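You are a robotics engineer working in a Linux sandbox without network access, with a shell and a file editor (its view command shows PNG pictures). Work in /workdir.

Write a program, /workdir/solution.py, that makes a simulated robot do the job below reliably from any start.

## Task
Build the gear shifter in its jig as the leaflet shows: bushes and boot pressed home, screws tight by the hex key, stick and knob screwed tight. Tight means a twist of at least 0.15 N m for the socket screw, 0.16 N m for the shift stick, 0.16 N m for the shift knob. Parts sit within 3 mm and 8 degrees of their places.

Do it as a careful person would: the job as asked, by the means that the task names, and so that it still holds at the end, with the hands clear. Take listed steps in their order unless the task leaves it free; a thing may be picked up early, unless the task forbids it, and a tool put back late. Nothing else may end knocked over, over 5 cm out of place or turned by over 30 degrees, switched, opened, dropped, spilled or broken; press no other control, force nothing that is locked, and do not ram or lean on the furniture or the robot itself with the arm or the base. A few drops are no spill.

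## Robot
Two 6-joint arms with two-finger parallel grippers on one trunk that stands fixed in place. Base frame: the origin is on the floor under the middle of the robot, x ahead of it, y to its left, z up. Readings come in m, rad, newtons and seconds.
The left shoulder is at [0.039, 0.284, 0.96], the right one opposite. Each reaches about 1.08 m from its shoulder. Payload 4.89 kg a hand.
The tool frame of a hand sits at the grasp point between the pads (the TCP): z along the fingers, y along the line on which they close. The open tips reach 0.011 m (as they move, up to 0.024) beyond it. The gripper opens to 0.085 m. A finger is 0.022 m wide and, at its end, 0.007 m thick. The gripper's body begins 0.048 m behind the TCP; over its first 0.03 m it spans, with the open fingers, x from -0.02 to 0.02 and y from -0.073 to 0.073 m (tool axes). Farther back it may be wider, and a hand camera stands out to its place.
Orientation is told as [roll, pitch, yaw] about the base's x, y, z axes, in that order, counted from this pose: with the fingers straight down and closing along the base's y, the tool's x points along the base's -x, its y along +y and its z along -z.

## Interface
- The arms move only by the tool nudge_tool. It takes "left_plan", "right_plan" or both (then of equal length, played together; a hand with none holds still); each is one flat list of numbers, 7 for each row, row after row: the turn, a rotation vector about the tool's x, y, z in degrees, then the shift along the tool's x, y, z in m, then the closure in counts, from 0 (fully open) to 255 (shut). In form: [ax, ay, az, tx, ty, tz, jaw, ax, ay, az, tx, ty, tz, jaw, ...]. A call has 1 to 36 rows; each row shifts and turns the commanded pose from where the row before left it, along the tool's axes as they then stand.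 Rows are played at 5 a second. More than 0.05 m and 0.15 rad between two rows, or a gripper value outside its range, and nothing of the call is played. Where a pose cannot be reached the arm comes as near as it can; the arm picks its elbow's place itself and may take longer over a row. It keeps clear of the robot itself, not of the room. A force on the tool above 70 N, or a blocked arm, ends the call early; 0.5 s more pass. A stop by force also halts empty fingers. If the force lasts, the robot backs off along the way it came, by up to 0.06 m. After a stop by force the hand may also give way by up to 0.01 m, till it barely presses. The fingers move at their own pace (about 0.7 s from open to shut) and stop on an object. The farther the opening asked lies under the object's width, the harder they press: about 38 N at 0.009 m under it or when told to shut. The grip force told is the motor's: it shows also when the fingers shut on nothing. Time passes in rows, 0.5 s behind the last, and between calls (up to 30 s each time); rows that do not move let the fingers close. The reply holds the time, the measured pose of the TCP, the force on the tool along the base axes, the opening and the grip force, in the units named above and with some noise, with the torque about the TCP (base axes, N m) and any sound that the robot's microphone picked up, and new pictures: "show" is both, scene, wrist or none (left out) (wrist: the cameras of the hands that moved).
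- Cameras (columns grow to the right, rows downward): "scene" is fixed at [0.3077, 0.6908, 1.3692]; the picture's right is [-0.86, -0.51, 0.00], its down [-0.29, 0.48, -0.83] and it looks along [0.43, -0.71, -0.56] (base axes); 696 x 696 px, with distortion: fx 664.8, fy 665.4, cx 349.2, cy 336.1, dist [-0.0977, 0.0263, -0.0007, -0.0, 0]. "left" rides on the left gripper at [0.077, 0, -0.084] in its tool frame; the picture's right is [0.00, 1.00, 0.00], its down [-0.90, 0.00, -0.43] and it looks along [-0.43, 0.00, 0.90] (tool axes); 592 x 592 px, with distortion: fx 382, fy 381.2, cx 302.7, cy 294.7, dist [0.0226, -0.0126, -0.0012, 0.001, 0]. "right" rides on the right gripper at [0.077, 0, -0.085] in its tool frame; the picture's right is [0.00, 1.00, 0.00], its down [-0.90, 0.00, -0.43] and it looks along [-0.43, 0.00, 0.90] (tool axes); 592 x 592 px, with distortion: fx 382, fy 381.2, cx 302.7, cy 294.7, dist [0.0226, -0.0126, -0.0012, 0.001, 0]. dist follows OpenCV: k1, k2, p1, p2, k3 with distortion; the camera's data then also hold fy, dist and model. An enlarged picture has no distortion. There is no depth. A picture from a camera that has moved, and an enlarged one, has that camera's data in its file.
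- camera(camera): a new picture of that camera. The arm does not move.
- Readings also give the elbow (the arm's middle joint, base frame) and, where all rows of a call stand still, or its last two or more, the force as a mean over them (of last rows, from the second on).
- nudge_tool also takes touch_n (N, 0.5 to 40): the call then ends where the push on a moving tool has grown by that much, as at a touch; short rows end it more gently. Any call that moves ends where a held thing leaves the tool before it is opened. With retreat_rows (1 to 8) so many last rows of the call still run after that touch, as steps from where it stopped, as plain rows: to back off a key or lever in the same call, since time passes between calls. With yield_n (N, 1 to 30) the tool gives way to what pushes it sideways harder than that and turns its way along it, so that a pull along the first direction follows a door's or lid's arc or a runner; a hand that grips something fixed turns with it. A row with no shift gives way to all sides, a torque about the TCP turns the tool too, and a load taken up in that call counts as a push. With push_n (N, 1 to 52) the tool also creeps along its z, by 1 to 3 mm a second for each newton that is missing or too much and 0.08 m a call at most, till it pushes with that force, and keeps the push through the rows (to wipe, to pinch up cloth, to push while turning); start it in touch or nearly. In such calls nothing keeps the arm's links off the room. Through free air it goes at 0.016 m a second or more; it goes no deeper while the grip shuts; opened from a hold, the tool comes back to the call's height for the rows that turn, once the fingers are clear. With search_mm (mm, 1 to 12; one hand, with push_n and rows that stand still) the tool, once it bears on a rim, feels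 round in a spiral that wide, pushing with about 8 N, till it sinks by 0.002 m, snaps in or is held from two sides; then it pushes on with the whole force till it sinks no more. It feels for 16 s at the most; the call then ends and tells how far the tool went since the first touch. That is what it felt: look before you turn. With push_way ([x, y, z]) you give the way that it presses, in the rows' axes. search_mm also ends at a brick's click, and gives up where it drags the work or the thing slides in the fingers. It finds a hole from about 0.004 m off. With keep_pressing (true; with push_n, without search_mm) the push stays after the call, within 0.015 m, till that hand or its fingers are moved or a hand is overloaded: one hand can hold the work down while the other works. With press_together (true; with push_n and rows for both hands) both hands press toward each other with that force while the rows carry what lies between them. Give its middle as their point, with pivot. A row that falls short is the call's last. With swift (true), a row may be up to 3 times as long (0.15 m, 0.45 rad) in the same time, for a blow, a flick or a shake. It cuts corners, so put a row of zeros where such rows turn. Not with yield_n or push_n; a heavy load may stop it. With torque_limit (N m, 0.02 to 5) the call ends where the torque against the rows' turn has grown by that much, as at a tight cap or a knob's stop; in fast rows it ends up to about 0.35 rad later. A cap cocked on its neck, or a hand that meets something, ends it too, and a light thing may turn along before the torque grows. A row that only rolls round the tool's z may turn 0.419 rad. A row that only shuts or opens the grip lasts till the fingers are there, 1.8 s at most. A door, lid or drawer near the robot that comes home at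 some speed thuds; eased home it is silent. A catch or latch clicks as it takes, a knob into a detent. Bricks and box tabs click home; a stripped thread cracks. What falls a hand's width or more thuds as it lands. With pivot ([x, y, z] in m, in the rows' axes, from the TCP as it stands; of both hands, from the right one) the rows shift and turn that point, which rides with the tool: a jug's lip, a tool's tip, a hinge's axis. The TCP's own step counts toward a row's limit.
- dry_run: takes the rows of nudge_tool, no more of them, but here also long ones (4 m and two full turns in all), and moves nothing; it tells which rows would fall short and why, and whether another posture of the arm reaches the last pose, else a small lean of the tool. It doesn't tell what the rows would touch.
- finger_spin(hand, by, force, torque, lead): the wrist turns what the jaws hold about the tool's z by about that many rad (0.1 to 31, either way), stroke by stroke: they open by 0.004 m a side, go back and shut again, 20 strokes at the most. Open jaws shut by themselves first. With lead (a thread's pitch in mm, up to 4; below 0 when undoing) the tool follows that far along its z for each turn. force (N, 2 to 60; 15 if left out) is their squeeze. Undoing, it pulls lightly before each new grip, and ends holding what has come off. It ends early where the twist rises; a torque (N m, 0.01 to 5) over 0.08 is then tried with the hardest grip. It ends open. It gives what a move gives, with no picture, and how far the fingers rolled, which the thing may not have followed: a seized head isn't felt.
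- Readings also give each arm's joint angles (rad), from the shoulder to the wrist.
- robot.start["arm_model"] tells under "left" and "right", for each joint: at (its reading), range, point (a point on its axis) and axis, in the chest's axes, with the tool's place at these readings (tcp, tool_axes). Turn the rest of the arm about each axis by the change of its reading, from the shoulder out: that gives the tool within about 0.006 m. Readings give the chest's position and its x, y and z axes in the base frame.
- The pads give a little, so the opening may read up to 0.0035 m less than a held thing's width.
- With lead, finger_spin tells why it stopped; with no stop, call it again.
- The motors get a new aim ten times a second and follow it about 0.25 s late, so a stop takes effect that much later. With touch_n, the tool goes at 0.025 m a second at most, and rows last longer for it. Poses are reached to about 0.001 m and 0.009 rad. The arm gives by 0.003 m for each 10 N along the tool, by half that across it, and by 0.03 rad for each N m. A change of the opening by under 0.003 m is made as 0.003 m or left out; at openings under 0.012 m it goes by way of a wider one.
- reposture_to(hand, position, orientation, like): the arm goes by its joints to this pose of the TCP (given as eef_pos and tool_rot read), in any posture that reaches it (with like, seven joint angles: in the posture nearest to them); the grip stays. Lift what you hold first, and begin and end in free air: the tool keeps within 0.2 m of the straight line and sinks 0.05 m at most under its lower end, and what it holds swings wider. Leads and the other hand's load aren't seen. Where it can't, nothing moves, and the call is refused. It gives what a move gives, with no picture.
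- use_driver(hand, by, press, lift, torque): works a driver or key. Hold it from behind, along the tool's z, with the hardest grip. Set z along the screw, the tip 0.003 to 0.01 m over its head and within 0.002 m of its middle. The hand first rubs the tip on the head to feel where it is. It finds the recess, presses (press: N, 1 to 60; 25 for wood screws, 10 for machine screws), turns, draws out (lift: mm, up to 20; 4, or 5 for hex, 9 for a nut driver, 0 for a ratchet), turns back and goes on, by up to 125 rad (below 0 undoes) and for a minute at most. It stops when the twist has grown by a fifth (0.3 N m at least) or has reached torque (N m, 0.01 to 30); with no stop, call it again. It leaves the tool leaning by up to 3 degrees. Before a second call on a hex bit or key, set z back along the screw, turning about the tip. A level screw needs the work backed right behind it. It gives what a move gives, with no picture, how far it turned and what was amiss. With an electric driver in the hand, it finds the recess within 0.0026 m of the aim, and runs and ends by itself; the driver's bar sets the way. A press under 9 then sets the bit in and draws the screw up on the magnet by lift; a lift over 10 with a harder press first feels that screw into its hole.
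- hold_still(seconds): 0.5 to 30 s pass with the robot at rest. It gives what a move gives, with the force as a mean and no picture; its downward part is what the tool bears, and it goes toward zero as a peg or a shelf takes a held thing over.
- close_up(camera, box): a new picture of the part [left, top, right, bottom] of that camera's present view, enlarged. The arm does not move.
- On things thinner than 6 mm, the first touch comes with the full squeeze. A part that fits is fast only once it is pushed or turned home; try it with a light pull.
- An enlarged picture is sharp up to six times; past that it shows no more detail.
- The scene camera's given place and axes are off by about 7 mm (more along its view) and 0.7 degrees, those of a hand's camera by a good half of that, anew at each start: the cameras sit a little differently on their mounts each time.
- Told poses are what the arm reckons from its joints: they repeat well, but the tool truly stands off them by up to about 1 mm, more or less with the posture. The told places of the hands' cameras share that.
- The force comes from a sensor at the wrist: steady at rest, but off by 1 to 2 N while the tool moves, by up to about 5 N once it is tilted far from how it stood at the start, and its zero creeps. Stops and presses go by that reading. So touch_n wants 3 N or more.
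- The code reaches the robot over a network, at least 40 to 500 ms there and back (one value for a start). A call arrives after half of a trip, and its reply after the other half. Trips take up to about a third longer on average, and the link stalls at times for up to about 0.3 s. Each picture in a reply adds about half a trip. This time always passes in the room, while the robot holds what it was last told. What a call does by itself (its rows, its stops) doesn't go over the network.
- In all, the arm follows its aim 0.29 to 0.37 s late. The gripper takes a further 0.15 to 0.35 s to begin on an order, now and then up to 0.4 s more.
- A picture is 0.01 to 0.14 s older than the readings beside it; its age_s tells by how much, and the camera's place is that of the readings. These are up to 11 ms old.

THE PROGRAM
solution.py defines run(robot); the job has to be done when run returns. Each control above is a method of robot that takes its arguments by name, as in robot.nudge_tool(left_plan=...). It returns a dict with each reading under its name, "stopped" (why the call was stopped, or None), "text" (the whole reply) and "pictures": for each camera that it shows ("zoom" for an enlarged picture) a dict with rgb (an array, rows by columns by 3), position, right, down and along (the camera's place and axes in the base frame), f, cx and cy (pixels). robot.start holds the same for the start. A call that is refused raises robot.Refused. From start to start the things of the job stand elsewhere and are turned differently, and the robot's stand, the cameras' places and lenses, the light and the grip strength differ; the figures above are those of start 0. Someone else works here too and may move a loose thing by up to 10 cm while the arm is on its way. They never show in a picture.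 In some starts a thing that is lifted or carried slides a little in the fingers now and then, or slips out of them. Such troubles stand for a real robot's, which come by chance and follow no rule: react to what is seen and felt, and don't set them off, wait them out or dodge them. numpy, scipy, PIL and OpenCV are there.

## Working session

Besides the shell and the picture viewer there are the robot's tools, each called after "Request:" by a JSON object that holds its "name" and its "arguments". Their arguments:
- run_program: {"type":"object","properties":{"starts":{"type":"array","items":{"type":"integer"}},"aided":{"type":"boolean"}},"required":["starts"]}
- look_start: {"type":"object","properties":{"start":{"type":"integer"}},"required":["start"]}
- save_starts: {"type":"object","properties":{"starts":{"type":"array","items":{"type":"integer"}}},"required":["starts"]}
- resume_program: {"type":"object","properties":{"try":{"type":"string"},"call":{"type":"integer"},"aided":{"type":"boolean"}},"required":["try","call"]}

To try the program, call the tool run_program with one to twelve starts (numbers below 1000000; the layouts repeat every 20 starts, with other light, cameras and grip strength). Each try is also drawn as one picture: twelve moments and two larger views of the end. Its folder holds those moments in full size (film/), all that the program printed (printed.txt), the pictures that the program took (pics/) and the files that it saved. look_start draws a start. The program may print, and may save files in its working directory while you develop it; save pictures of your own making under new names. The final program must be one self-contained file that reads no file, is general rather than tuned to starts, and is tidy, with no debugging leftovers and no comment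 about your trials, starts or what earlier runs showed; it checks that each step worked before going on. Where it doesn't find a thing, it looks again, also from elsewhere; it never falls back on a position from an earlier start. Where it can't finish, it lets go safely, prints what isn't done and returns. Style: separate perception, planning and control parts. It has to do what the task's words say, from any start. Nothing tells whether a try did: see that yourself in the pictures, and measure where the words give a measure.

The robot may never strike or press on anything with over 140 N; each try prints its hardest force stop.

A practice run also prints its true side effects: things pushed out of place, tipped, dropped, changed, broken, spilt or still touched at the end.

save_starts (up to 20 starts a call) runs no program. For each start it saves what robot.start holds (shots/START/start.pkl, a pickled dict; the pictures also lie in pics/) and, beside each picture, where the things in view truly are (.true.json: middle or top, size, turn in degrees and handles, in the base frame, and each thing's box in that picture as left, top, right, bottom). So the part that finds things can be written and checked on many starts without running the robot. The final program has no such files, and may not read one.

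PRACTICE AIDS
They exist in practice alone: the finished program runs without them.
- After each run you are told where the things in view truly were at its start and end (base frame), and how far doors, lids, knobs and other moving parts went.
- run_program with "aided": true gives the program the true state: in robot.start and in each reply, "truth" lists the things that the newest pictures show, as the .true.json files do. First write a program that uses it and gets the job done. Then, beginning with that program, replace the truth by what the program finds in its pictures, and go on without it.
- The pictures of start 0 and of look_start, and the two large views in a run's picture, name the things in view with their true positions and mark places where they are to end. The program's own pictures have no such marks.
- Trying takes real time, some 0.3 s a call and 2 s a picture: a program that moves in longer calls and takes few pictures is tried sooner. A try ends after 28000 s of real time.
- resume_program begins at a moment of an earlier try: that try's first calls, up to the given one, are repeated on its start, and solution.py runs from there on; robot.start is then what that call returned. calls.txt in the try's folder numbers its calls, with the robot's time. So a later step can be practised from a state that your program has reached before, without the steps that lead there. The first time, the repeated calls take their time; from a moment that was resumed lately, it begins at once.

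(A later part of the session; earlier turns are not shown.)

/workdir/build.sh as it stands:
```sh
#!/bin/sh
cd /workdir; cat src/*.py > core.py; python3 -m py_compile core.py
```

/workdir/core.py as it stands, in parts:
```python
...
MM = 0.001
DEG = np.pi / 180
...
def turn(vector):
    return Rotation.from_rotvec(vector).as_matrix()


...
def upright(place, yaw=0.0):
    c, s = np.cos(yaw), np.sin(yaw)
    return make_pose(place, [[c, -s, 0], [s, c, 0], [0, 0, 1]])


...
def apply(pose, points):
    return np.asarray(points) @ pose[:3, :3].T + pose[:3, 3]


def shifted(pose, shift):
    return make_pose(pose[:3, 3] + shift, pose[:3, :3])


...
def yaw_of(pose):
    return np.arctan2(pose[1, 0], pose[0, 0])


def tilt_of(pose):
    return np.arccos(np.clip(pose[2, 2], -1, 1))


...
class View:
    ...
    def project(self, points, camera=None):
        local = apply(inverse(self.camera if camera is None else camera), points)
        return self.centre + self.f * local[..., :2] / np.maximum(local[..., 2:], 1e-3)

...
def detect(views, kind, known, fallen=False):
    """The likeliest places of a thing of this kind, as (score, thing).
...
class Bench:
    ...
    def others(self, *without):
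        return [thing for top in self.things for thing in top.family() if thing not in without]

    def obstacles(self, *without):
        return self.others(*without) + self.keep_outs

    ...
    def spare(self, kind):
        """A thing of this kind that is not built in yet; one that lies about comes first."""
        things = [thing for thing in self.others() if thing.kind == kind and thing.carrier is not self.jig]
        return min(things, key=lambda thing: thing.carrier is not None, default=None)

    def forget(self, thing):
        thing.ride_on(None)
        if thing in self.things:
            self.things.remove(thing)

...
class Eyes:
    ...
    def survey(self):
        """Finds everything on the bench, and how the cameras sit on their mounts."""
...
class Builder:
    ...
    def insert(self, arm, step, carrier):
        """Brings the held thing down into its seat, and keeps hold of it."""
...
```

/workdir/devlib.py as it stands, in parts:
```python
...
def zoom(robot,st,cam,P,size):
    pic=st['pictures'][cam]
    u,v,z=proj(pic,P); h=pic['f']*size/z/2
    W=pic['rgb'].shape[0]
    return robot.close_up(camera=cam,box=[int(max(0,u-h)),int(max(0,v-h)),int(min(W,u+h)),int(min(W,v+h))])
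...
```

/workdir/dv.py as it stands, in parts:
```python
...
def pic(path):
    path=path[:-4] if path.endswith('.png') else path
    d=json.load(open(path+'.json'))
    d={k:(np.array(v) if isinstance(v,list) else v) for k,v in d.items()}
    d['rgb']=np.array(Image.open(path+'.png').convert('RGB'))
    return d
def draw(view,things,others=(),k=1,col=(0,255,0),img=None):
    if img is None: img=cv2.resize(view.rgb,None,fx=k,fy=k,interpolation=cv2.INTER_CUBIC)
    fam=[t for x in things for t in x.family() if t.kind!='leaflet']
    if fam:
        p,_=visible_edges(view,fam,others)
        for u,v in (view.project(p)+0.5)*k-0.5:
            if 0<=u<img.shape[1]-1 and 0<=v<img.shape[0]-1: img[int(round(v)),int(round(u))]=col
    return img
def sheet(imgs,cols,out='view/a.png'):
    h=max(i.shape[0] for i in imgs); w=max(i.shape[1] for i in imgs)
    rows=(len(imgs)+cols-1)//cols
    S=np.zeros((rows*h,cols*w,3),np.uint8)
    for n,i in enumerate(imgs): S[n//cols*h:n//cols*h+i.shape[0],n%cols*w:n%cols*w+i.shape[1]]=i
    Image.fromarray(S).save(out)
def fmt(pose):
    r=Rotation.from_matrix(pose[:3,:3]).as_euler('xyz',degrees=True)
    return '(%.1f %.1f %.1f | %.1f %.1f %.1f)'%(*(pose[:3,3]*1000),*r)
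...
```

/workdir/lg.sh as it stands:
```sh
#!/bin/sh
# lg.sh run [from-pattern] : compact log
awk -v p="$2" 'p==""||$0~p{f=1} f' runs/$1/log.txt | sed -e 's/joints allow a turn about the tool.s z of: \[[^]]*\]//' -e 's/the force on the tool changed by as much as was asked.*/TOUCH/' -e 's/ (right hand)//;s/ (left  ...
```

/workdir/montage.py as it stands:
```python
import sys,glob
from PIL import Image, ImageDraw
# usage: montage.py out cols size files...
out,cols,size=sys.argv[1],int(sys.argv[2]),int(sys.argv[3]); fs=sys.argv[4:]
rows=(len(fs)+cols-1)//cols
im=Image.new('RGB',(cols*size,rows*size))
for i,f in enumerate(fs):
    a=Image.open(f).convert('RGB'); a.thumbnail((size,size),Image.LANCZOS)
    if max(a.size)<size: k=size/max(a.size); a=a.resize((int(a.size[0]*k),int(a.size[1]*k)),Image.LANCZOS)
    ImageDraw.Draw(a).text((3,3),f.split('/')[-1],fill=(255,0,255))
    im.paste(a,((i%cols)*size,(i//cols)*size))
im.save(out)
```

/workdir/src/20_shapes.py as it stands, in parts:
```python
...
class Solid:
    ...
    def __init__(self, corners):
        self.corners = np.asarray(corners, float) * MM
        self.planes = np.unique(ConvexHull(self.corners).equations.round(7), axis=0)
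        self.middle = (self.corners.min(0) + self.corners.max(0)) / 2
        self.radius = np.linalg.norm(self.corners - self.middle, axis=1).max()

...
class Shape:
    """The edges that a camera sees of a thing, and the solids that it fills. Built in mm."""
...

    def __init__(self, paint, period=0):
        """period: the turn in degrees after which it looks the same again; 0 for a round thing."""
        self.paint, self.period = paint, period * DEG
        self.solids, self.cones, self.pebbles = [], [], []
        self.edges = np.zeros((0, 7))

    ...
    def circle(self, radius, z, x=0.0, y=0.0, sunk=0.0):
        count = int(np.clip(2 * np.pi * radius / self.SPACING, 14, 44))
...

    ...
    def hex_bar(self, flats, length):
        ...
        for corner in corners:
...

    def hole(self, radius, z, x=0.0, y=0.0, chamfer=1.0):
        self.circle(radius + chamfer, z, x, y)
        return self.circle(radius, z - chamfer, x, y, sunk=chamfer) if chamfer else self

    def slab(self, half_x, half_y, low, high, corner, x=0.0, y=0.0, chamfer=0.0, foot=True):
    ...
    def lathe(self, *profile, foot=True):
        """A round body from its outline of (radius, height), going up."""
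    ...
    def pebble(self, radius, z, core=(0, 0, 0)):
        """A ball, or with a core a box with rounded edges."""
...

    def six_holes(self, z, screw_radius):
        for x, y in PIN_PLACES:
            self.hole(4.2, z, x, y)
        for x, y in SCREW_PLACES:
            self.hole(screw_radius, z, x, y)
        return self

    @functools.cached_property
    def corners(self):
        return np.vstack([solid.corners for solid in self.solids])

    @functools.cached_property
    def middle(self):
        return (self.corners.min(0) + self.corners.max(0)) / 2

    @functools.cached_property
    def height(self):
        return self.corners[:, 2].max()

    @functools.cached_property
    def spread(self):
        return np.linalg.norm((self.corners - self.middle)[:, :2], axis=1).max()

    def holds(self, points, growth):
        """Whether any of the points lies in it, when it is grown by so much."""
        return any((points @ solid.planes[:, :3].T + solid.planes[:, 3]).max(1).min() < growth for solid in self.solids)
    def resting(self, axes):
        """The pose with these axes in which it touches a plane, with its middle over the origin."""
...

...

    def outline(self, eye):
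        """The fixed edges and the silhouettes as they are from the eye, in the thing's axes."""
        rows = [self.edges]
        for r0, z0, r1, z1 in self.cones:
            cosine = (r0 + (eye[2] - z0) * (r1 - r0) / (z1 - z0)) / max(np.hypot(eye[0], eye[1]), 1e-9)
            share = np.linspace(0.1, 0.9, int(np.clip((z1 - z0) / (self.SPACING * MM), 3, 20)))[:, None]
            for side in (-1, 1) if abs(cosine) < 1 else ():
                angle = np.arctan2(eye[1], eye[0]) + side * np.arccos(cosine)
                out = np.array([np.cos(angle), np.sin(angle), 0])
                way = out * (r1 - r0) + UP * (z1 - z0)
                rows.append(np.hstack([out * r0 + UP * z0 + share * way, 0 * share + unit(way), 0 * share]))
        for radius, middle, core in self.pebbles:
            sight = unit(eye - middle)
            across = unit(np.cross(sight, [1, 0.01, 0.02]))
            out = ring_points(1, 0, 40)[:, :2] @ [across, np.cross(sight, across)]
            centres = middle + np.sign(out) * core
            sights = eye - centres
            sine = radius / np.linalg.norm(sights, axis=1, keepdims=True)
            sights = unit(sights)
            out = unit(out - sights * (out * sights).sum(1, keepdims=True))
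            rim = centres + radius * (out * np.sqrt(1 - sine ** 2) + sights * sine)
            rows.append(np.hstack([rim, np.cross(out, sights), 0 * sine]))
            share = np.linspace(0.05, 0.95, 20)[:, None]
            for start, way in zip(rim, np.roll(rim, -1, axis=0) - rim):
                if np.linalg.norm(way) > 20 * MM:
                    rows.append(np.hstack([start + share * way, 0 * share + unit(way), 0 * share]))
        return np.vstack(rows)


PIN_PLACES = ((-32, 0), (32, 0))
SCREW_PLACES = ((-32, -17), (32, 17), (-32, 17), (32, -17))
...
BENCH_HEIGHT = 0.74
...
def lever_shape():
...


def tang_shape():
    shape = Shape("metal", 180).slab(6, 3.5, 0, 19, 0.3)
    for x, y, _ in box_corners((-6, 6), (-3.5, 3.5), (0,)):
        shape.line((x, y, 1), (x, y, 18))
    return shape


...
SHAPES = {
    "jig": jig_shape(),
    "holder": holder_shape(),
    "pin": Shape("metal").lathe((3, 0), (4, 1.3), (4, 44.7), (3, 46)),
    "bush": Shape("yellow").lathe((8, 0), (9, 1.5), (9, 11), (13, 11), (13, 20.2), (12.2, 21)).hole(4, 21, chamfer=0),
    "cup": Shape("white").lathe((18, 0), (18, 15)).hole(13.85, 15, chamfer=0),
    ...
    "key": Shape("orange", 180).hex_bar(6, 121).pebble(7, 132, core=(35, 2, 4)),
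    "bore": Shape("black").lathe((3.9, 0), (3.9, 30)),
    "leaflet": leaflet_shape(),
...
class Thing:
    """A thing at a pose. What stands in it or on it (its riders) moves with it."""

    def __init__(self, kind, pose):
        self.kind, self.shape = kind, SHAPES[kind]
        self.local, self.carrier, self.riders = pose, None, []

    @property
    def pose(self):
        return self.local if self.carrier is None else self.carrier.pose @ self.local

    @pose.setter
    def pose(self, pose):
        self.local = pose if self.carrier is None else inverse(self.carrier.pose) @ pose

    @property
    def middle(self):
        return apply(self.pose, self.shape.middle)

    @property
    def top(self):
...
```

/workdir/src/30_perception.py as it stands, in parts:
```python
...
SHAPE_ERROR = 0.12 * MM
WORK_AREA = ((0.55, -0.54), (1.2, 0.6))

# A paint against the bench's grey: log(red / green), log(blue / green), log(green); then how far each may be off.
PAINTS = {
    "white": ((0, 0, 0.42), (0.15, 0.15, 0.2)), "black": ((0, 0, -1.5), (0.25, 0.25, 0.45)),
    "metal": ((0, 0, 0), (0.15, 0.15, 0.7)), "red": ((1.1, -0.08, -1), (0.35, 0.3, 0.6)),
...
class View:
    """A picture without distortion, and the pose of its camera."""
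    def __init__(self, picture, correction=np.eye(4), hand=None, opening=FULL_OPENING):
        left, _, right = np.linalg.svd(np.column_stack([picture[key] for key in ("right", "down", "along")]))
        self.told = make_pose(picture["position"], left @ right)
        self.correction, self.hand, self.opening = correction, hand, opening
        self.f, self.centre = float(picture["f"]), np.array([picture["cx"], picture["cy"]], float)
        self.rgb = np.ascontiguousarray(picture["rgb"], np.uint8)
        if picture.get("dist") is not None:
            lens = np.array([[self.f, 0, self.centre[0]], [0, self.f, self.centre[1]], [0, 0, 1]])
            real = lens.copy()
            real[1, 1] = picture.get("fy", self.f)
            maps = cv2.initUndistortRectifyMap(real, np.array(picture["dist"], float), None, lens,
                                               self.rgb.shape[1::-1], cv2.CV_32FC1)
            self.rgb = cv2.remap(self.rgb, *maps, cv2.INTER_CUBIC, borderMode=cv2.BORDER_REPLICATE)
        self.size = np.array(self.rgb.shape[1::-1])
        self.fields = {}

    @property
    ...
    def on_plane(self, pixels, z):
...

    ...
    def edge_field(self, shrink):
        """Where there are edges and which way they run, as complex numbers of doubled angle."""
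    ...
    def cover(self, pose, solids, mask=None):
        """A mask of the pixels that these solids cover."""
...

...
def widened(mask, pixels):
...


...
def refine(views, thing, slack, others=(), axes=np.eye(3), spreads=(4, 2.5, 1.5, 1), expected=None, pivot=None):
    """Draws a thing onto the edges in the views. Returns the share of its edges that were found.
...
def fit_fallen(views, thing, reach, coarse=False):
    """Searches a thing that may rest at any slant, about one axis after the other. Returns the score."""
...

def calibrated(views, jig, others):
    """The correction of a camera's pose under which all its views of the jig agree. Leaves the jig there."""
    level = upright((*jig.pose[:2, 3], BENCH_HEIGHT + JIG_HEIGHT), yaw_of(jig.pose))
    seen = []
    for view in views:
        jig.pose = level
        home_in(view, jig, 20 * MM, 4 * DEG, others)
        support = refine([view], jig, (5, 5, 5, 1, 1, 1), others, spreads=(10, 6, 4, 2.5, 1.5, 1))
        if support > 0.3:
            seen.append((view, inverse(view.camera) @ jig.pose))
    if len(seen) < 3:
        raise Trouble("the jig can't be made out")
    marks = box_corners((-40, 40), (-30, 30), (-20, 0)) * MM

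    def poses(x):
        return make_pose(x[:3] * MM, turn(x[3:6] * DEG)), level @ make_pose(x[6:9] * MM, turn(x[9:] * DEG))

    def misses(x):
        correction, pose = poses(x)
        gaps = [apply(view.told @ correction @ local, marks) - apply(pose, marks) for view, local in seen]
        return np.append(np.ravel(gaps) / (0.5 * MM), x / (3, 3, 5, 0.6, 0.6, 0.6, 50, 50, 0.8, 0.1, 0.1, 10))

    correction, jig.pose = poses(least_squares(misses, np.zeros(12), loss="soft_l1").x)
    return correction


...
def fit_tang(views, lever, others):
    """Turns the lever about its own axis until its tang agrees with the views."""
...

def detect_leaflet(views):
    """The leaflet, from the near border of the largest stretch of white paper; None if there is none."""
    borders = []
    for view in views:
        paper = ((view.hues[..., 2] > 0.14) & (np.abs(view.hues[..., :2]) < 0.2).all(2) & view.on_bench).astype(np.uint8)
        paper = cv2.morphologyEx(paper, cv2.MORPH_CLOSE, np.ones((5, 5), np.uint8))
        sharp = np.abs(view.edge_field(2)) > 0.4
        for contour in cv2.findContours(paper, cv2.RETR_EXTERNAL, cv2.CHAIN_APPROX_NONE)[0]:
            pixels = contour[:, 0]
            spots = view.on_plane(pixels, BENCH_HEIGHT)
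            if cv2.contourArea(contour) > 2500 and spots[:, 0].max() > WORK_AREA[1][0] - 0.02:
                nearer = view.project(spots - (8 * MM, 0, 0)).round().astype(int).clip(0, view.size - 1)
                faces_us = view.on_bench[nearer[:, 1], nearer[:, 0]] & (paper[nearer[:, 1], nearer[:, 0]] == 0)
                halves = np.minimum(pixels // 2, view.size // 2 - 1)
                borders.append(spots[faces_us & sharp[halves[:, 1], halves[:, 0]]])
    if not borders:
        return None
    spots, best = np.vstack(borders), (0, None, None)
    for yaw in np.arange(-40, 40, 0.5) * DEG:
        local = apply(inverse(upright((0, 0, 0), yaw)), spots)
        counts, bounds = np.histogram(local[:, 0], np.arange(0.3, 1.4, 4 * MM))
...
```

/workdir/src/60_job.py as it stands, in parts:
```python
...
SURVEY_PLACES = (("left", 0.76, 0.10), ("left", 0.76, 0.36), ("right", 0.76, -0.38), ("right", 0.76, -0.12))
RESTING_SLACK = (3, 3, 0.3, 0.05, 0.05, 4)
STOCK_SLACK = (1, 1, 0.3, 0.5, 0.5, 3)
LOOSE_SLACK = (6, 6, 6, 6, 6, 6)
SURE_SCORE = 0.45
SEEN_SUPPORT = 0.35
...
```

View /workdir/view/a.png

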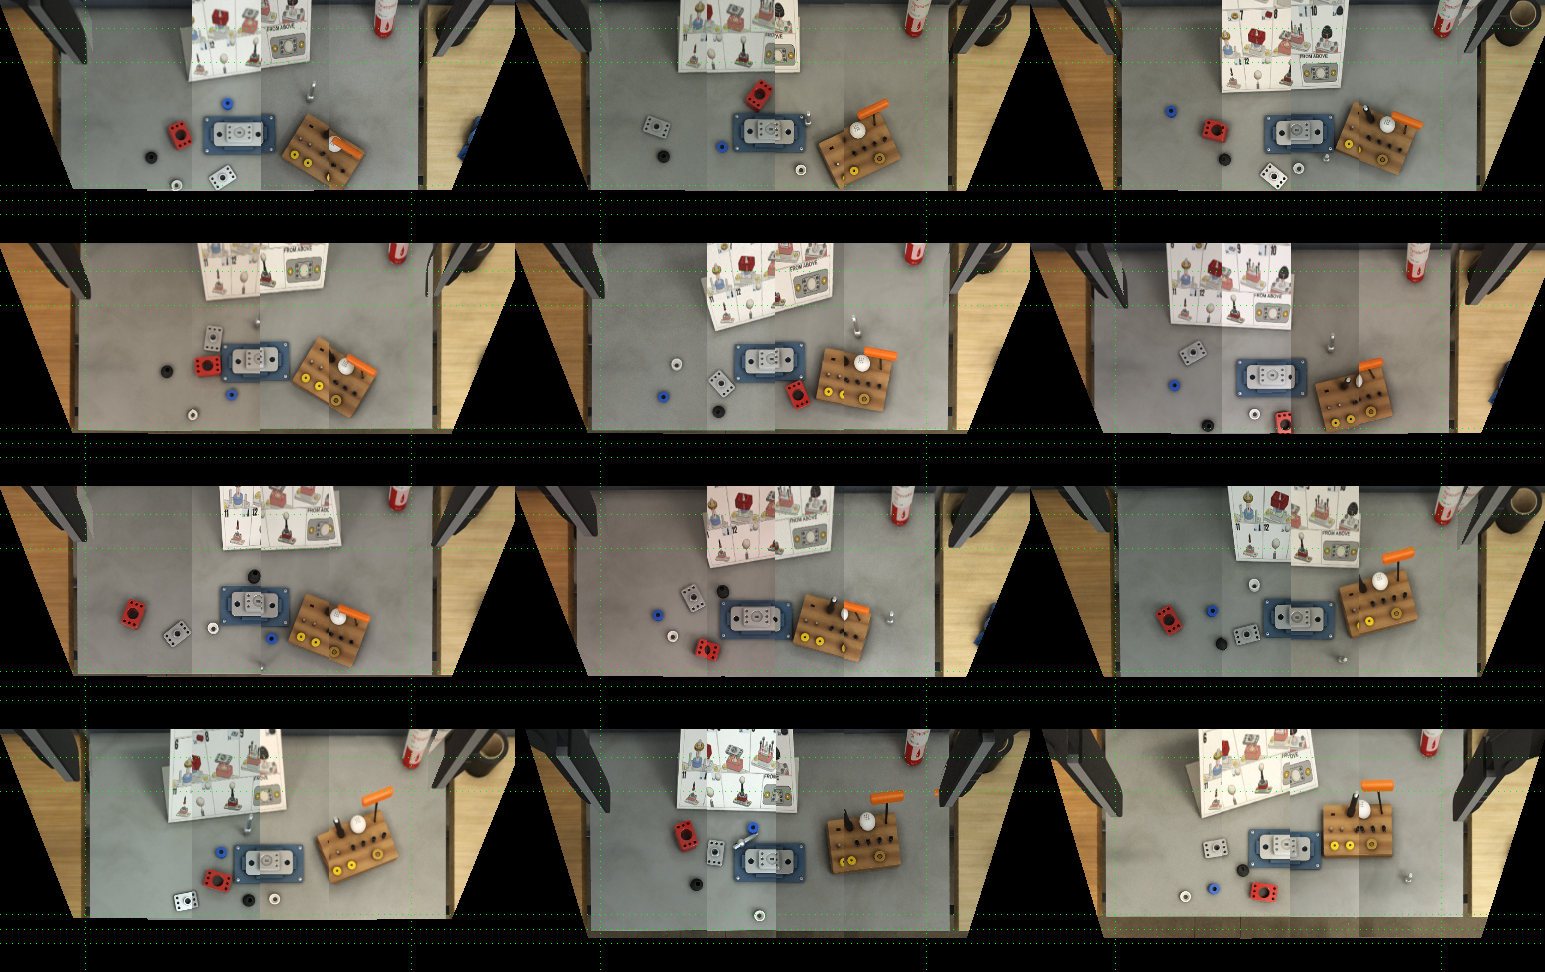

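```bash
cd /workdir && grep -h "seen height" runs/01[4-8]*/log.txt | sort | uniq -c | sort -k4 | head -50; W=200 ./lg.sh 018_start7 | sed -n 150,185p
```

```text
      2 seen height boot 0.0
      6 seen height bush 0.0
      3 seen height cap 0.0
      3 seen height collar 0.0
      3 seen height cup 0.0
      1 seen height key None
      3 seen height lever 0.0
      6 seen height pin 0.0
      3 seen height plate 0.0
      3 seen height ring 0.0
     10 seen height screw 0.0
 #362 t950.2 R 17r j237 {'push_n': 3.3, 'torque_limit': 0.15, way} -> [843.8 29.1 966.5] [-0.1 -24.4 -30.4] F[-0.6 1.8 1.7] T[0.37 -0.06 0.02] o18.0 g32 
stroke 0 turned 123 twist 0.00 left 1.9
 #363 t952.2 R 5r j237 -> [844.6 29.1 988.7] [-0.5 -24.6 -30.3] F[-0.2 -0.4 -2.1] T[0.01 -0.06 -0.02] o18.0 g32 
 #364 t957.7 R 22r j237 -> [848. 22.4 989.3] [-0.5 -23.9 92.5] F[0.7 1. -1. ] T[-0.06 0.06 0.02] o18.0 g32 
 #365 close_up right
 fit key 0.81 (848.6 23.7 848.9 | 0.2 -1.0 -87.5) moved [-0.1 -0.03 -0.17]
 fit screw 0.57 (847.8 26.4 777.5 | 0.0 0.0 152.8) moved [-0.03 -0.08 -0. ]
 #366 t961.0 R 7r j237 -> [848. 22.8 972.4] [-0.7 -24.4 92.6] F[0.5 0.7 -0.6] T[-0.03 0.05 0.02] o18.0 g32 
 #367 t962.4 R 2r j237 -> [847.2 23.1 972.4] [-0.7 -24.4 92.6] F[0.6 1. -0.5] T[-0.07 0.07 0.04] o18.0 g32 
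 #368 t963.9 R 2r j237 -> [846.5 24.2 972.4] [-0.7 -24.4 92.6] F[1. 1. -0.4] T[-0.08 0.11 0.06] o18.0 g32 
 #369 t965.3 R 2r j237 -> [846.6 24.2 972.3] [-0.7 -24.4 92.6] F[1. 1. -0.4] T[-0.09 0.1 0.05] o18.0 g32 
 #370 t966.8 R 2r j237 -> [847.3 22.8 972.1] [-0.7 -24.4 92.6] F[0.6 1.2 -0.3] T[-0.11 0.04 0.03] o18.0 g32 
 #371 t969.6 R 9r j237 {'touch_n': 3.5} -> [847.1 23.4 966.6] [-0.6 -24.6 92.5] F[0.4 1.9 1.4] T[-0.07 0.11 0.06] o18.0 g32 stopped in row 9: TOUCH
key [1.1 -0.9 1.6] [0.4 -0.9 1.3] [0.1 0.1 -4.2] lean -24.6
 #372 t974.0 R 17r j237 {'push_n': 3.0, 'torque_limit': 0.15, way} -> [844.5 29.7 966.2] [-0.8 -24.2 -29.9] F[-0.8 1. 1.5] T[0.18 -0.08 0.02] o18.0 g32 
stroke 0 turned 123 twist 0.00 left 1.5
 #373 t976.1 R 5r j237 -> [844.2 29.3 989.3] [-0.8 -24.2 -29.9] F[-0.7 0.1 -2.7] T[-0.09 -0.16 -0.02] o18.0 g32 
 #374 t981.1 R 20r j237 -> [847.3 22.1 988.8] [-0.1 -25. 93. ] F[0.3 1.1 -0.2] T[-0.12 0.01 0.02] o18.0 g32 
 #375 close_up right
 fit key 0.81 (846.0 26.2 848.2 | -0.5 0.3 -86.8) moved [0.17 0.01 -0.6 ]
 fit screw 0.58 (847.6 26.2 777.0 | -0.0 0.0 153.0) moved [0. -0.14 -0. ]
 #376 t984.4 R 7r j237 -> [847.3 23.4 972.5] [-0.6 -24.9 93.2] F[0.4 1.2 -0.6] T[-0.13 0.03 0.04] o18.0 g32 
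 #377 t985.8 R 2r j237 -> [848.4 22. 972.2] [-0.6 -24.9 93.2] F[0.3 1.3 -0.6] T[-0.1 0.03 0.01] o18.0 g32 
 #378 t987.2 R 2r j237 -> [847.4 22.3 972.4] [-0.7 -24.9 93.2] F[0.7 1.4 0. ] T[-0.17 0.05 0.03] o18.0 g31 
 #379 t990.1 R 9r j237 {'touch_n': 3.5} -> [847.5 22.3 966.1] [-0.7 -24.9 93.2] F[0.8 1.1 0.5] T[-0.07 0.05 0.05] o18.0 g32 stopped in row 9: TOUCH
key [-0.5 1.1 1.8] [-0.2 0. 1.7] [-0.1 0. -4.6] lean -24.8
 #380 t994.0 R 17r j237 {'push_n': 3.8, 'torque_limit': 0.15, way} -> [842.5 27.9 966.2] [-0.5 -24.9 -0.5] F[0. -0.2 0. ] T[-0.04 -0.07 -0.05] o18.0 g32 stopped in row 14: the torque grew by the amoun
 #381 t995.8 R 4r j237 -> [842.7 28. 966.2] [-0.4 -24.8 -4.1] F[0.5 -0.3 -0.9] T[0.05 -0.06 0.09] o18.0 g32 
 #382 t997.6 R 4r j237 -> [842.8 28.3 966.2] [-0.3 -24.7 -8.2] F[0.2 -0.3 -0.9] T[0.03 -0.1 0.16] o18.0 g32 
 #383 t999.5 R 4r j237 -> [842.4 29. 966.1] [-0.4 -24.9 -12.4] F[-0.8 0. -1.6] T[0.21 0.06 0.24] o18.0 g31 
 #384 t1001.3 R 4r j237 -> [842.2 29.4 966.1] [-0.6 -25. -16.3] F[-1.4 -0.6 0.3] T[0.23 0.24 0.24] o18.0 g32 
 #385 t1003.2 R 4r j237 -> [842.1 29.5 966.1] [-0.5 -25.1 -20.1] F[-1. -1.7 -1.3] T[0.1 0.15 0.29] o18.0 g32 
 #386 t1005.0 R 4r j237 -> [842.8 30.2 966. ] [-0.7 -25. -24.2] F[-0.1 -0.7 -1.1] T[0.03 0.17 0.26] o18.0 g32 
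 #387 t1006.9 R 4r j237 -> [842.7 30.5 965.9] [-0.6 -25.2 -28. ] F[0. -1.1 -0.5] T[0.06 0.07 0.31] o18.0 g32 
 #388 t1008.7 R 4r j237 -> [843.2 30.6 965.9] [-0.5 -25.1 -32.4] F[-0.8 -0.8 -1. ] T[0.07 0.09 0.35] o18.0 g32 
 #389 t1010.1 R 2r j237 -> [843.1 30.5 965.9] [-0.4 -25.1 -31.2] F[-0.6 -0.1 -0.7] T[-0.01 -0.06 0.01] o18.0 g32 
```

```bash
cd /workdir && python3 - <<'E'
import re
def sub(path, old, new, n=1):
    s=open(path).read(); assert s.count(old)>=1, (path, old[:60]); assert n!=1 or s.count(old)==1, ('many', old[:60]); open(path,'w').write(s.replace(old,new))
P='src/20_shapes.py'
s=open(P).read()
a=s.index('    @functools.cached_property\n    def rests(self):'); b=s.index('    def outline(self, eye):')
s=s[:a]+'''    @property
    def rests(self):
        """The poses in which it can rest on a plane; the first is upright."""
        return [self.resting(turn([tilt * DEG, 0, 0])) for tilt in (0, *self.tilts)]

'''+s[b:]
open(P,'w').write(s)
sub(P,'''    def __init__(self, paint, period=0):
        """period: the turn in degrees after which it looks the same again; 0 for a round thing."""
        self.paint, self.period = paint, period * DEG
''','''    def __init__(self, paint, period=0, tilts=()):
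        """period: the turn in degrees after which it looks the same again; 0 for a round thing.

        tilts: the turns in degrees about its x axis at which it comes to rest when it falls over.
        """
        self.paint, self.period, self.tilts = paint, period * DEG, tilts
''')
sub(P,'''    shape = Shape("metal", 180).slab(6, 3.5, 0, 19, 0.3)''','''    shape = Shape("metal", 180, tilts=(96,)).slab(6, 3.5, 0, 19, 0.3)''')
s=open(P).read()
a=s.index('    "pin": Shape("metal").lathe'); b=s.index('    "bore": Shape(')
s=s[:a]+'''    "pin": Shape("metal", tilts=(90,)).lathe((3, 0), (4, 1.3), (4, 44.7), (3, 46)),
    "bush": Shape("yellow", tilts=(68, 180)).lathe((8, 0), (9, 1.5), (9, 11), (13, 11), (13, 20.2), (12.2, 21))
                                            .circle(4, 0).circle(4, 21),
    "cup": Shape("white", tilts=(90, 180)).lathe((18, 0), (18, 15)).circle(7.4, 0).circle(13.85, 15),
    "lever": lever_shape(),
    "tang": tang_shape(),
    "cap": Shape("blue", tilts=(90, 180)).lathe((18, 0), (18, 14.2), (17.2, 15)).circle(13.85, 0).circle(7.5, 15),
    "ring": Shape("brass").lathe((17, 0), (17, 5.3), (16.3, 6)).hole(7.5, 6, chamfer=0.7),
    "collar": Shape("red", 180, tilts=(90,)).slab(42, 28, 0, 31, 7, chamfer=0.8).six_holes(31, 4.4).hole(18.5, 31),
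    "plate": Shape("metal", 180, tilts=(180,)).slab(42, 28, 0, 8, 7, chamfer=0.8).six_holes(8, 4.4).six_holes(0, 4.4, 0)
                                              .lathe((15, 8), (15, 12.8), (13.8, 14)).circle(7.5, 0).circle(10, 14),
    "screw": Shape("black", tilts=(86,)).lathe((3, 0), (3.9, 1), (3.9, 45), (6.5, 45), (6.5, 52.4), (5.9, 53)),
    "boot": Shape("black", tilts=(180,)).lathe((21, 0), (21, 9), (17, 12.5), (18.5, 15), (12.5, 17.5), (14.5, 21), (10.5, 25))
                                        .circle(15, 0).circle(7.6, 25),
    "stick": Shape("black", tilts=(94,)).lathe((13, 0), (13, 20), (9, 28), (9, 72), (4.8, 72), (4.8, 83), (4, 84)),
    "knob": Shape("white").pebble(24, 22),
    "key": Shape("orange", 180, tilts=(88,)).hex_bar(6, 121).pebble(7, 132, core=(35, 2, 4)),
'''+s[b:]
open(P,'w').write(s)
sub(P,'''        self.circle(radius + chamfer, z, x, y)
        return self.circle(radius, z - chamfer, x, y, sunk=chamfer) if chamfer else self
''','''        self.circle(radius + chamfer, z, x, y)
        return self.circle(radius, z - chamfer, x, y, sunk=chamfer) if chamfer else self
''')
sub(P,'''    def six_holes(self, z, screw_radius):
        for x, y in PIN_PLACES:
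            self.hole(4.2, z, x, y)
        for x, y in SCREW_PLACES:
            self.hole(screw_radius, z, x, y)
''','''    def six_holes(self, z, screw_radius, chamfer=1.0):
        for x, y in PIN_PLACES:
            self.hole(4.2, z, x, y, chamfer)
        for x, y in SCREW_PLACES:
            self.hole(screw_radius, z, x, y, chamfer)
''')
P='src/30_perception.py'
sub(P,'''        self.fields = {}
''','''        self.fields, self.near_edge = {}, WORK_AREA[0][0]
''')
sub(P,'''    @functools.cached_property
    def on_bench(self):
        """A mask of the pixels that show the work area and not the fingers."""
        spots = self.on_plane(np.stack(np.meshgrid(*map(np.arange, self.size)), -1), BENCH_HEIGHT)[..., :2]
        fingers = widened(self.cover(self.tool, self.fingers()), 9)
        return ((spots > WORK_AREA[0]) & (spots < WORK_AREA[1])).all(2) & (fingers == 0)
''','''    @functools.cached_property
    def spots(self):
        """Where on the bench each pixel lies."""
        return self.on_plane(np.stack(np.meshgrid(*map(np.arange, self.size)), -1), BENCH_HEIGHT)[..., :2].astype(np.float32)

    @property
    def on_bench(self):
        """A mask of the pixels that show the work area and not the fingers."""
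        inside = ((self.spots > (self.near_edge, WORK_AREA[0][1])) & (self.spots < WORK_AREA[1])).all(2)
        return inside & (widened(self.cover(self.tool, self.fingers()), 9) == 0)
''')
sub(P,'''def calibrated(views, jig, others):''','''def fit_resting(views, thing, others):
    """Finds where and how a thing rests, from near views and its rough place. Returns the share of its edges found."""
    middle, fits = thing.middle, []
    for rest in thing.shape.rests:
        thing.pose, slack = shifted(rest, middle - apply(rest, thing.shape.middle)), LOOSE_SLACK
        fit_fallen(views, thing, 15 * MM)
        if tilt_of(thing.pose) < 10 * DEG and abs(thing.pose[2, 3] - BENCH_HEIGHT) < 3 * MM:
            thing.pose, slack = upright((*thing.middle[:2], BENCH_HEIGHT), yaw_of(thing.pose)), RESTING_SLACK
        refine(views, thing, slack, others, spreads=(10, 6, 4, 2.5, 1.5))
        if thing.kind == "lever":
            fit_tang(views, thing, others)
        fits.append((refine(views, thing, (0.3,) * 6, others, spreads=(1.5, 1)), thing.pose))
    support, thing.pose = max(fits, key=lambda fit: fit[0])
    return support


def calibrated(views, jig, others):''')
sub(P,'''WORK_AREA = ((0.55, -0.54), (1.2, 0.6))
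''','''WORK_AREA = ((0.55, -0.54), (1.2, 0.6))
RESTING_SLACK = (3, 3, 0.3, 0.05, 0.05, 4)
STOCK_SLACK = (1, 1, 0.3, 0.5, 0.5, 3)
LOOSE_SLACK = (6, 6, 6, 6, 6, 6)
''')
sub(P,'''def detect_leaflet(views):''','''def detect_near_edge(views):
    """The x at which the bench's grey begins."""
    bounds = np.arange(WORK_AREA[0][0], 0.7, 4 * MM)
    greys = [view.on_bench & (np.abs(view.hues) < (0.12, 0.15, 0.45)).all(2) for view in views]
    grey, seen = (sum(np.histogram(view.spots[mask, 0], bounds)[0] for view, mask in zip(views, masks))
                  for masks in (greys, [view.on_bench for view in views]))
    return bounds[(grey > 0.5 * seen + 20).argmax()]


def detect_leaflet(views):''')
sub(P,'''        sharp = np.abs(view.edge_field(2)) > 0.4
''','''        sharp, on_bench = np.abs(view.edge_field(2)) > 0.4, view.on_bench
''')
sub(P,'faces_us = view.on_bench[','faces_us = on_bench[')
sub('src/60_job.py','''RESTING_SLACK = (3, 3, 0.3, 0.05, 0.05, 4)
STOCK_SLACK = (1, 1, 0.3, 0.5, 0.5, 3)
LOOSE_SLACK = (6, 6, 6, 6, 6, 6)
''','')
E
./build.sh && cat > t21.py <<'E'
from dv import *
import sys
def V(run,*ns):
    out=[]
    for n in ns:
        f=glob.glob(f'runs/{run}/pics/{n:03d}_*.png')[0]
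        out.append(View(pic(f),hand='left'))
    return out
if __name__=='__main__':
    for run in ['014_start13','014_start18','014_start3','014_start7','010_start0','010_start2','010_start8','007_start1','007_start5']:
        fs=sorted(f for f in glob.glob(f'runs/{run}/pics/*.png') if not f.split('/')[-1].startswith('000') and ('left' in f or 'right' in f))[:4]
        views=[View(pic(f),hand='left' if 'left' in f else 'right') for f in fs]
        print(run,detect_near_edge(views))
    imgs=[]
    for run,ns,c in (('005_start13',(6,9,11),(0.899,0.092,0.756)),('005_start15',(7,9,12),(0.664,0.007,0.751))):
        views=V(run,*ns); t0=time.time()
        th=Thing('lever',upright(np.array(c)+(0.006,-0.007,0.003)-SHAPES['lever'].middle))
        s=fit_resting(views,th,[]); print(run,'%.2f'%s,(th.middle*1000).round(1),tilt_of(th.pose)/DEG,'%.1fs'%(time.time()-t0))
        imgs+=[draw(v,[th]) for v in views]
    sheet([cv2.resize(i,(500,500)) for i in imgs],3)
E
python3 t21.py; grep -n "fit lever" runs/014_start3/log.txt runs/014_start18/log.txt runs/014_start7/log.txt | head -20
```

```text
014_start13 0.5940000000000001
014_start18 0.6420000000000001
014_start3 0.6460000000000001
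014_start7 0.5940000000000001
010_start0 0.5940000000000001
010_start2 0.5980000000000001
010_start8 0.5980000000000001
007_start1 0.5980000000000001
007_start5 0.5940000000000001
005_start13 0.57 [900.4  92.8 760.4] 102.29256312153413 3.3s
005_start15 0.49 [661.    4.7 749.9] 95.73017234341432 2.9s
runs/014_start3/log.txt:48:    fit lever 0.72 (1006.9 9.3 740.3 | -0.1 0.0 80.5) moved [-0.11  0.12  0.3 ]
runs/014_start3/log.txt:49:    fit lever 0.65 (1007.0 9.2 740.5 | -0.3 0.2 80.9) moved [-0.03  0.06  0.17]
runs/014_start3/log.txt:50:    fit lever 0.65 (1007.0 9.2 740.5 | -0.3 0.2 81.0) moved [-0.    0.    0.03]
runs/014_start3/log.txt:233:    fit lever 0.65 (1007.1 9.4 740.3 | -0.3 0.2 80.9) moved [ 0.25 -0.17 -0.21]
runs/014_start3/log.txt:241:    fit lever 0.60 (882.3 8.7 797.1 | 1.0 0.4 89.6) moved [ 1.14 -0.2  -0.84]
runs/014_start3/log.txt:242:    fit lever 0.60 (882.4 8.7 797.1 | 0.8 0.4 89.6) moved [ 0.87 -0.12 -0.43]
runs/014_start18/log.txt:49:    fit lever 0.71 (770.5 -416.5 740.0 | -0.0 0.0 50.6) moved [-0.26  0.19 -0.04]
runs/014_start18/log.txt:50:    fit lever 0.59 (770.5 -416.4 740.1 | -0.0 0.0 52.0) moved [-0.05  0.02  0.09]
runs/014_start18/log.txt:51:    fit lever 0.59 (770.5 -416.4 740.0 | -0.0 -0.0 52.0) moved [ 0.01 -0.   -0.  ]
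runs/014_start18/log.txt:218:    fit lever 0.61 (770.9 -416.5 739.7 | -0.1 -0.0 51.7) moved [ 0.15 -0.02 -0.32]
runs/014_start18/log.txt:226:    fit lever 0.67 (877.6 10.0 797.2 | -0.6 -0.0 88.7) moved [-0.28 -0.   -0.02]
runs/014_start7/log.txt:49:    fit lever 0.52 (823.0 -406.5 740.5 | 0.0 -0.0 -93.4) moved [0.07 0.04 0.53]
runs/014_start7/log.txt:50:    fit lever 0.61 (822.9 -406.4 741.0 | -0.0 0.1 10.9) moved [-0.03  0.14  0.44]
runs/014_start7/log.txt:51:    fit lever 0.60 (822.9 -406.4 741.0 | -0.0 0.1 10.9) moved [-0.    0.01  0.02]
runs/014_start7/log.txt:242:    fit lever 0.46 (822.6 -406.1 740.3 | -0.1 -0.0 10.8) moved [ 0.54 -0.47 -0.73]
runs/014_start7/log.txt:250:    fit lever 0.60 (831.4 60.2 797.8 | -0.7 -0.1 89.9) moved [ 0.06  0.02 -0.07]
runs/014_start7/log.txt:251:    fit lever 0.60 (831.4 60.3 797.7 | -0.6 -0.1 89.9) moved [-0.07 -0.09  0.05]
```

View /workdir/view/a.png

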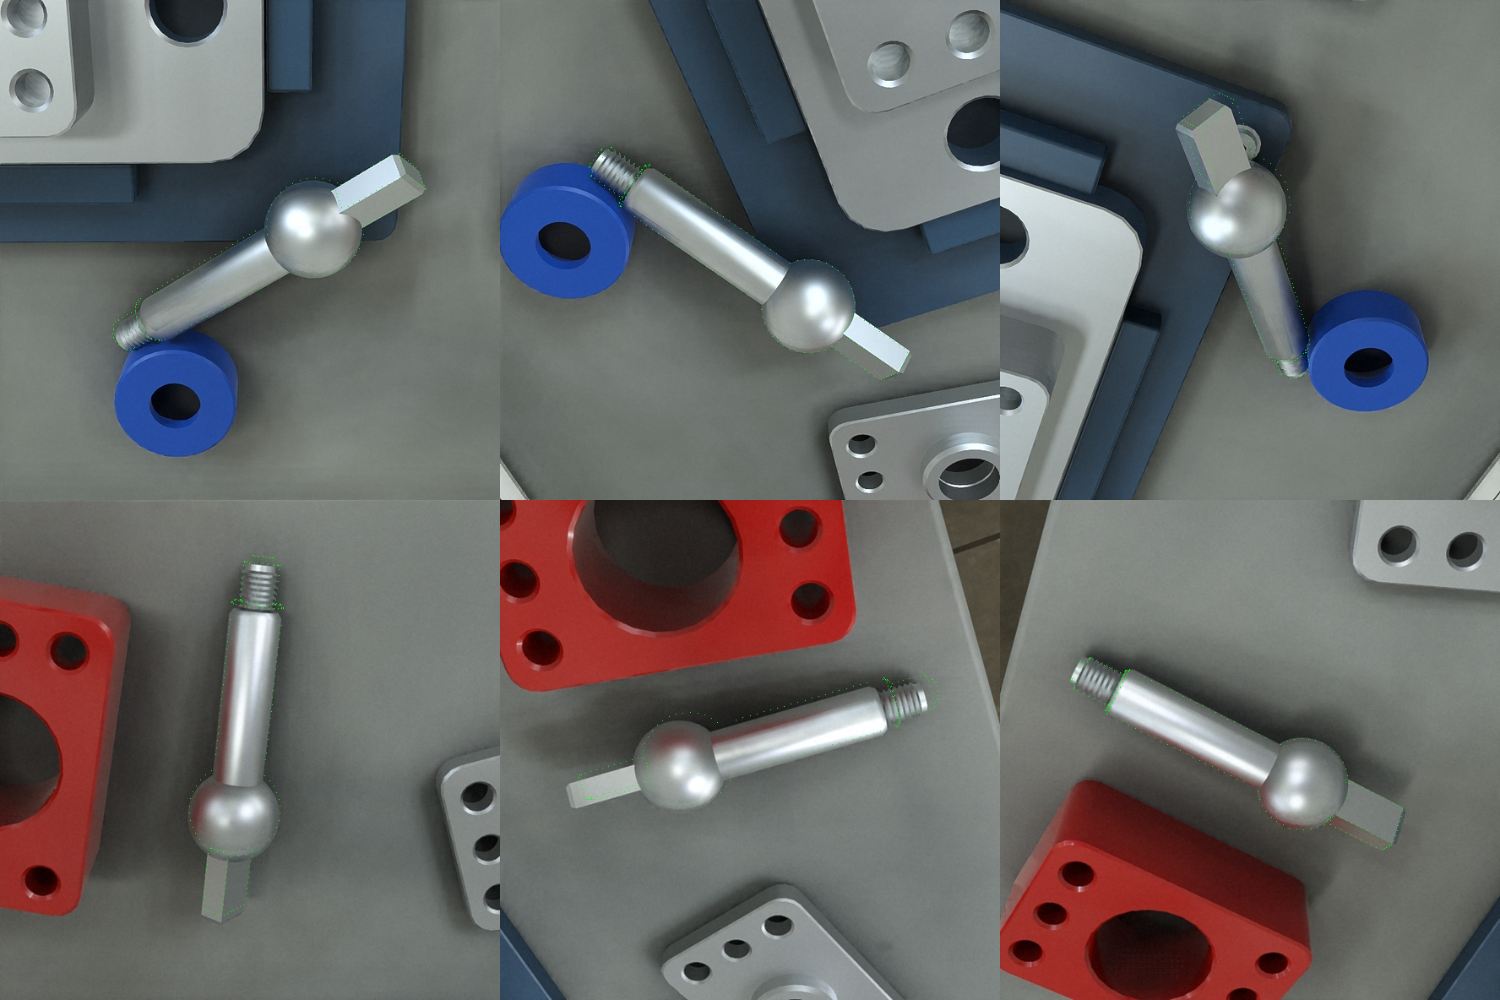

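```bash
cd /workdir && cat > t22.py <<'E'
from dv import *
def load(path):
    job,n,extra=pickle.load(open(path,'rb'))
    for t in job.bench.obstacles(): t.shape=C.SHAPES[t.kind]
    return job
def V(job,run,*ns,side=None):
    out=[]
    for n in ns:
        f=glob.glob(f'runs/{run}/pics/{n:03d}_*.png')[0]
        sd=side or ('left' if 'left' in f else 'right')
        out.append(View(pic(f),job.arms[sd].correction,sd))
    return out
if __name__=='__main__':
    imgs=[]
    for run in ('014_start3','014_start7','014_start18'):
        job=load(f'runs/{run}/survey.pkl'); lv=job.bench.spare('lever'); print(fmt(lv.pose))
        zs=sorted(glob.glob(f'runs/{run}/pics/*zoom.png'))[10:13]; ns=[int(z.split('/')[-1][:3]) for z in zs]
        sd=[l.split()[-1] for l in open(f'runs/{run}/log.txt') if 'close_up' in l][10]
        views=V(job,run,*ns,side=sd); t0=time.time()
        lv.pose=shifted(upright(lv.pose[:3,3]),(0.007,-0.006,0))
        s=fit_resting(views,lv,job.bench.others()); print(run,'%.2f'%s,fmt(lv.pose),'%.1fs'%(time.time()-t0))
    run='014_start3'; job=load(f'runs/{run}/s11_screw.pkl'); b=job.bench
    b.forget(b.spare('screw'))
    for ns in ((282,284),(293,295,298,300),(304,306,309,311),(314,316,320,322)):
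        views=V(job,run,*ns); t0=time.time()
        for v in views: v.near_edge=0.646
        f=detect(views,'screw',b.others(),True)
        print(ns,'%.1fs'%(time.time()-t0),[('%.2f'%s,(t.middle*1000).round(),round(tilt_of(t.pose)/DEG)) for s,t in f[:4]])
        if len(ns)==2:
            th=f[0][1]; s=fit_resting(views,th,b.others()); print('%.2f'%s,fmt(th.pose),th.middle)
            imgs+=[draw(v,[th],b.others(),k=3)[max(0,int(v.project(th.middle)[1]*3)-200):,max(0,int(v.project(th.middle)[0]*3)-200):][:400,:400] for v in views]
    sheet(imgs,2)
E
python3 t22.py
```

```text
(1007.0 9.2 740.5 | -0.3 0.2 81.0)
014_start3 0.65 (1007.0 9.2 740.5 | -0.3 0.2 81.0) 4.2s
(822.9 -406.4 741.0 | -0.0 0.1 10.9)
014_start7 0.60 (822.9 -406.4 741.0 | -0.0 0.1 11.0) 3.8s
(770.5 -416.4 740.0 | -0.0 -0.0 52.0)
014_start18 0.59 (770.5 -416.4 740.1 | -0.0 -0.0 52.1) 3.9s
(282, 284) 4.7s [('0.29', array([863., -40., 800.]), 4), ('0.16', array([865., -58., 762.]), 92), ('0.15', array([ 924., -183.,  761.]), 17), ('0.11', array([ 799., -157.,  802.]), 21)]
0.54 (842.5 -42.0 782.0 | 1.6 19.8 0.6) [ 0.85144037 -0.0426485   0.80694739]
(293, 295, 298, 300) 6.2s [('0.43', array([854., -68., 766.]), 86), ('0.42', array([855., -68., 766.]), 90), ('0.17', array([833.,  38., 756.]), 82), ('0.07', array([ 828., -350.,  844.]), 86)]
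(304, 306, 309, 311) 6.6s [('0.45', array([855., -68., 764.]), 80), ('0.45', array([855., -67., 763.]), 76), ('0.44', array([855., -68., 765.]), 80), ('0.24', array([851., -65., 785.]), 31)]
(314, 316, 320, 322) 6.2s [('0.40', array([854., -67., 764.]), 86), ('0.32', array([874., -84., 760.]), 99), ('0.32', array([852., -58., 786.]), 13), ('0.30', array([846., -79., 773.]), 20)]
```

View /workdir/view/a.png

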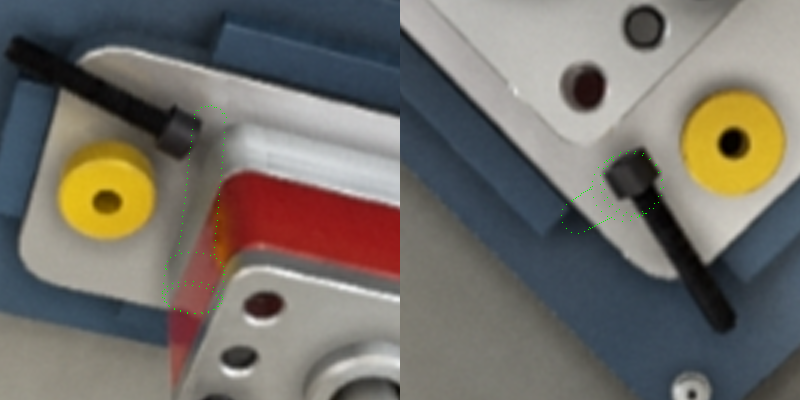

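```bash
cd /workdir && cat > /tmp/x.py <<'E'
import sys; sys.path.insert(0,'/workdir')
from dv import *
for run in ('014_start3','014_start7'):
  sides=[l.split()[2] for l in open(f'runs/{run}/log.txt') if 'close_up' in l or ' camera ' in l]
  fs=[f for f in sorted(glob.glob(f'runs/{run}/pics/*.png')) if '/000_' not in f]
  out={'left':[],'right':[]}
  for f,sd in list(zip(fs,sides))[:70]:
    v=View(pic(f),hand=sd)
    t=np.log(v.rgb.astype(float)+4); g=v.on_bench&(np.abs(t[...,0]-t[...,1])<.3)&(np.abs(t[...,2]-t[...,1])<.45)&(v.rgb[...,1]>70)
    out[sd].append('%s%d'%('z' if 'zoom' in f else 'W',np.median(v.rgb[g][:,1]) if g.any() else -1))
  for k in out: print(run,k,' '.join(out[k]))
E
python3 /tmp/x.py; python3 montage.py view/a.png 6 260 $(ls runs/014_start3/pics/*zoom.png | sed -n '1,24p')
```

```text
014_start3 left W130 W125 z119 z129 z117 z130 z126 z119 z114 z119 z96 z135 z143 z122 z118 z133 z119 z127 z120 z101 z129 z117 z110 z118 z129 W122 W129 W137 W130 W123 W136
014_start3 right W157 W137 z131 z124 z132 z118 z129 z105 z135 z153 z136 z139 z142 z93 z139 z141 z140 z109 z138 z145 z98 z132 z126 z112 z145 z126 z175 z130 z139 z102 W133 W140 z126 z133 W143 W133 W128 W131 W140
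014_start7 left W118 W115 z112 z114 z118 z112 z118 z96 z114 z131 z102 W111 W120 z116 z115 z108 z94 z104 z116 z106 z118 z119 z96 z130 z97 z109 z109 z103
014_start7 right W143 W133 z130 z122 z124 z140 z124 z124 z115 z139 z94 z123 z129 z98 z121 z130 z104 z108 z124 z121 z122 z123 z109 z125 z119 z96 z124 z120 z169 z128 z137 z106 z125 z125 z115 z129 z117 z125 z133 z118 z123 z121
```

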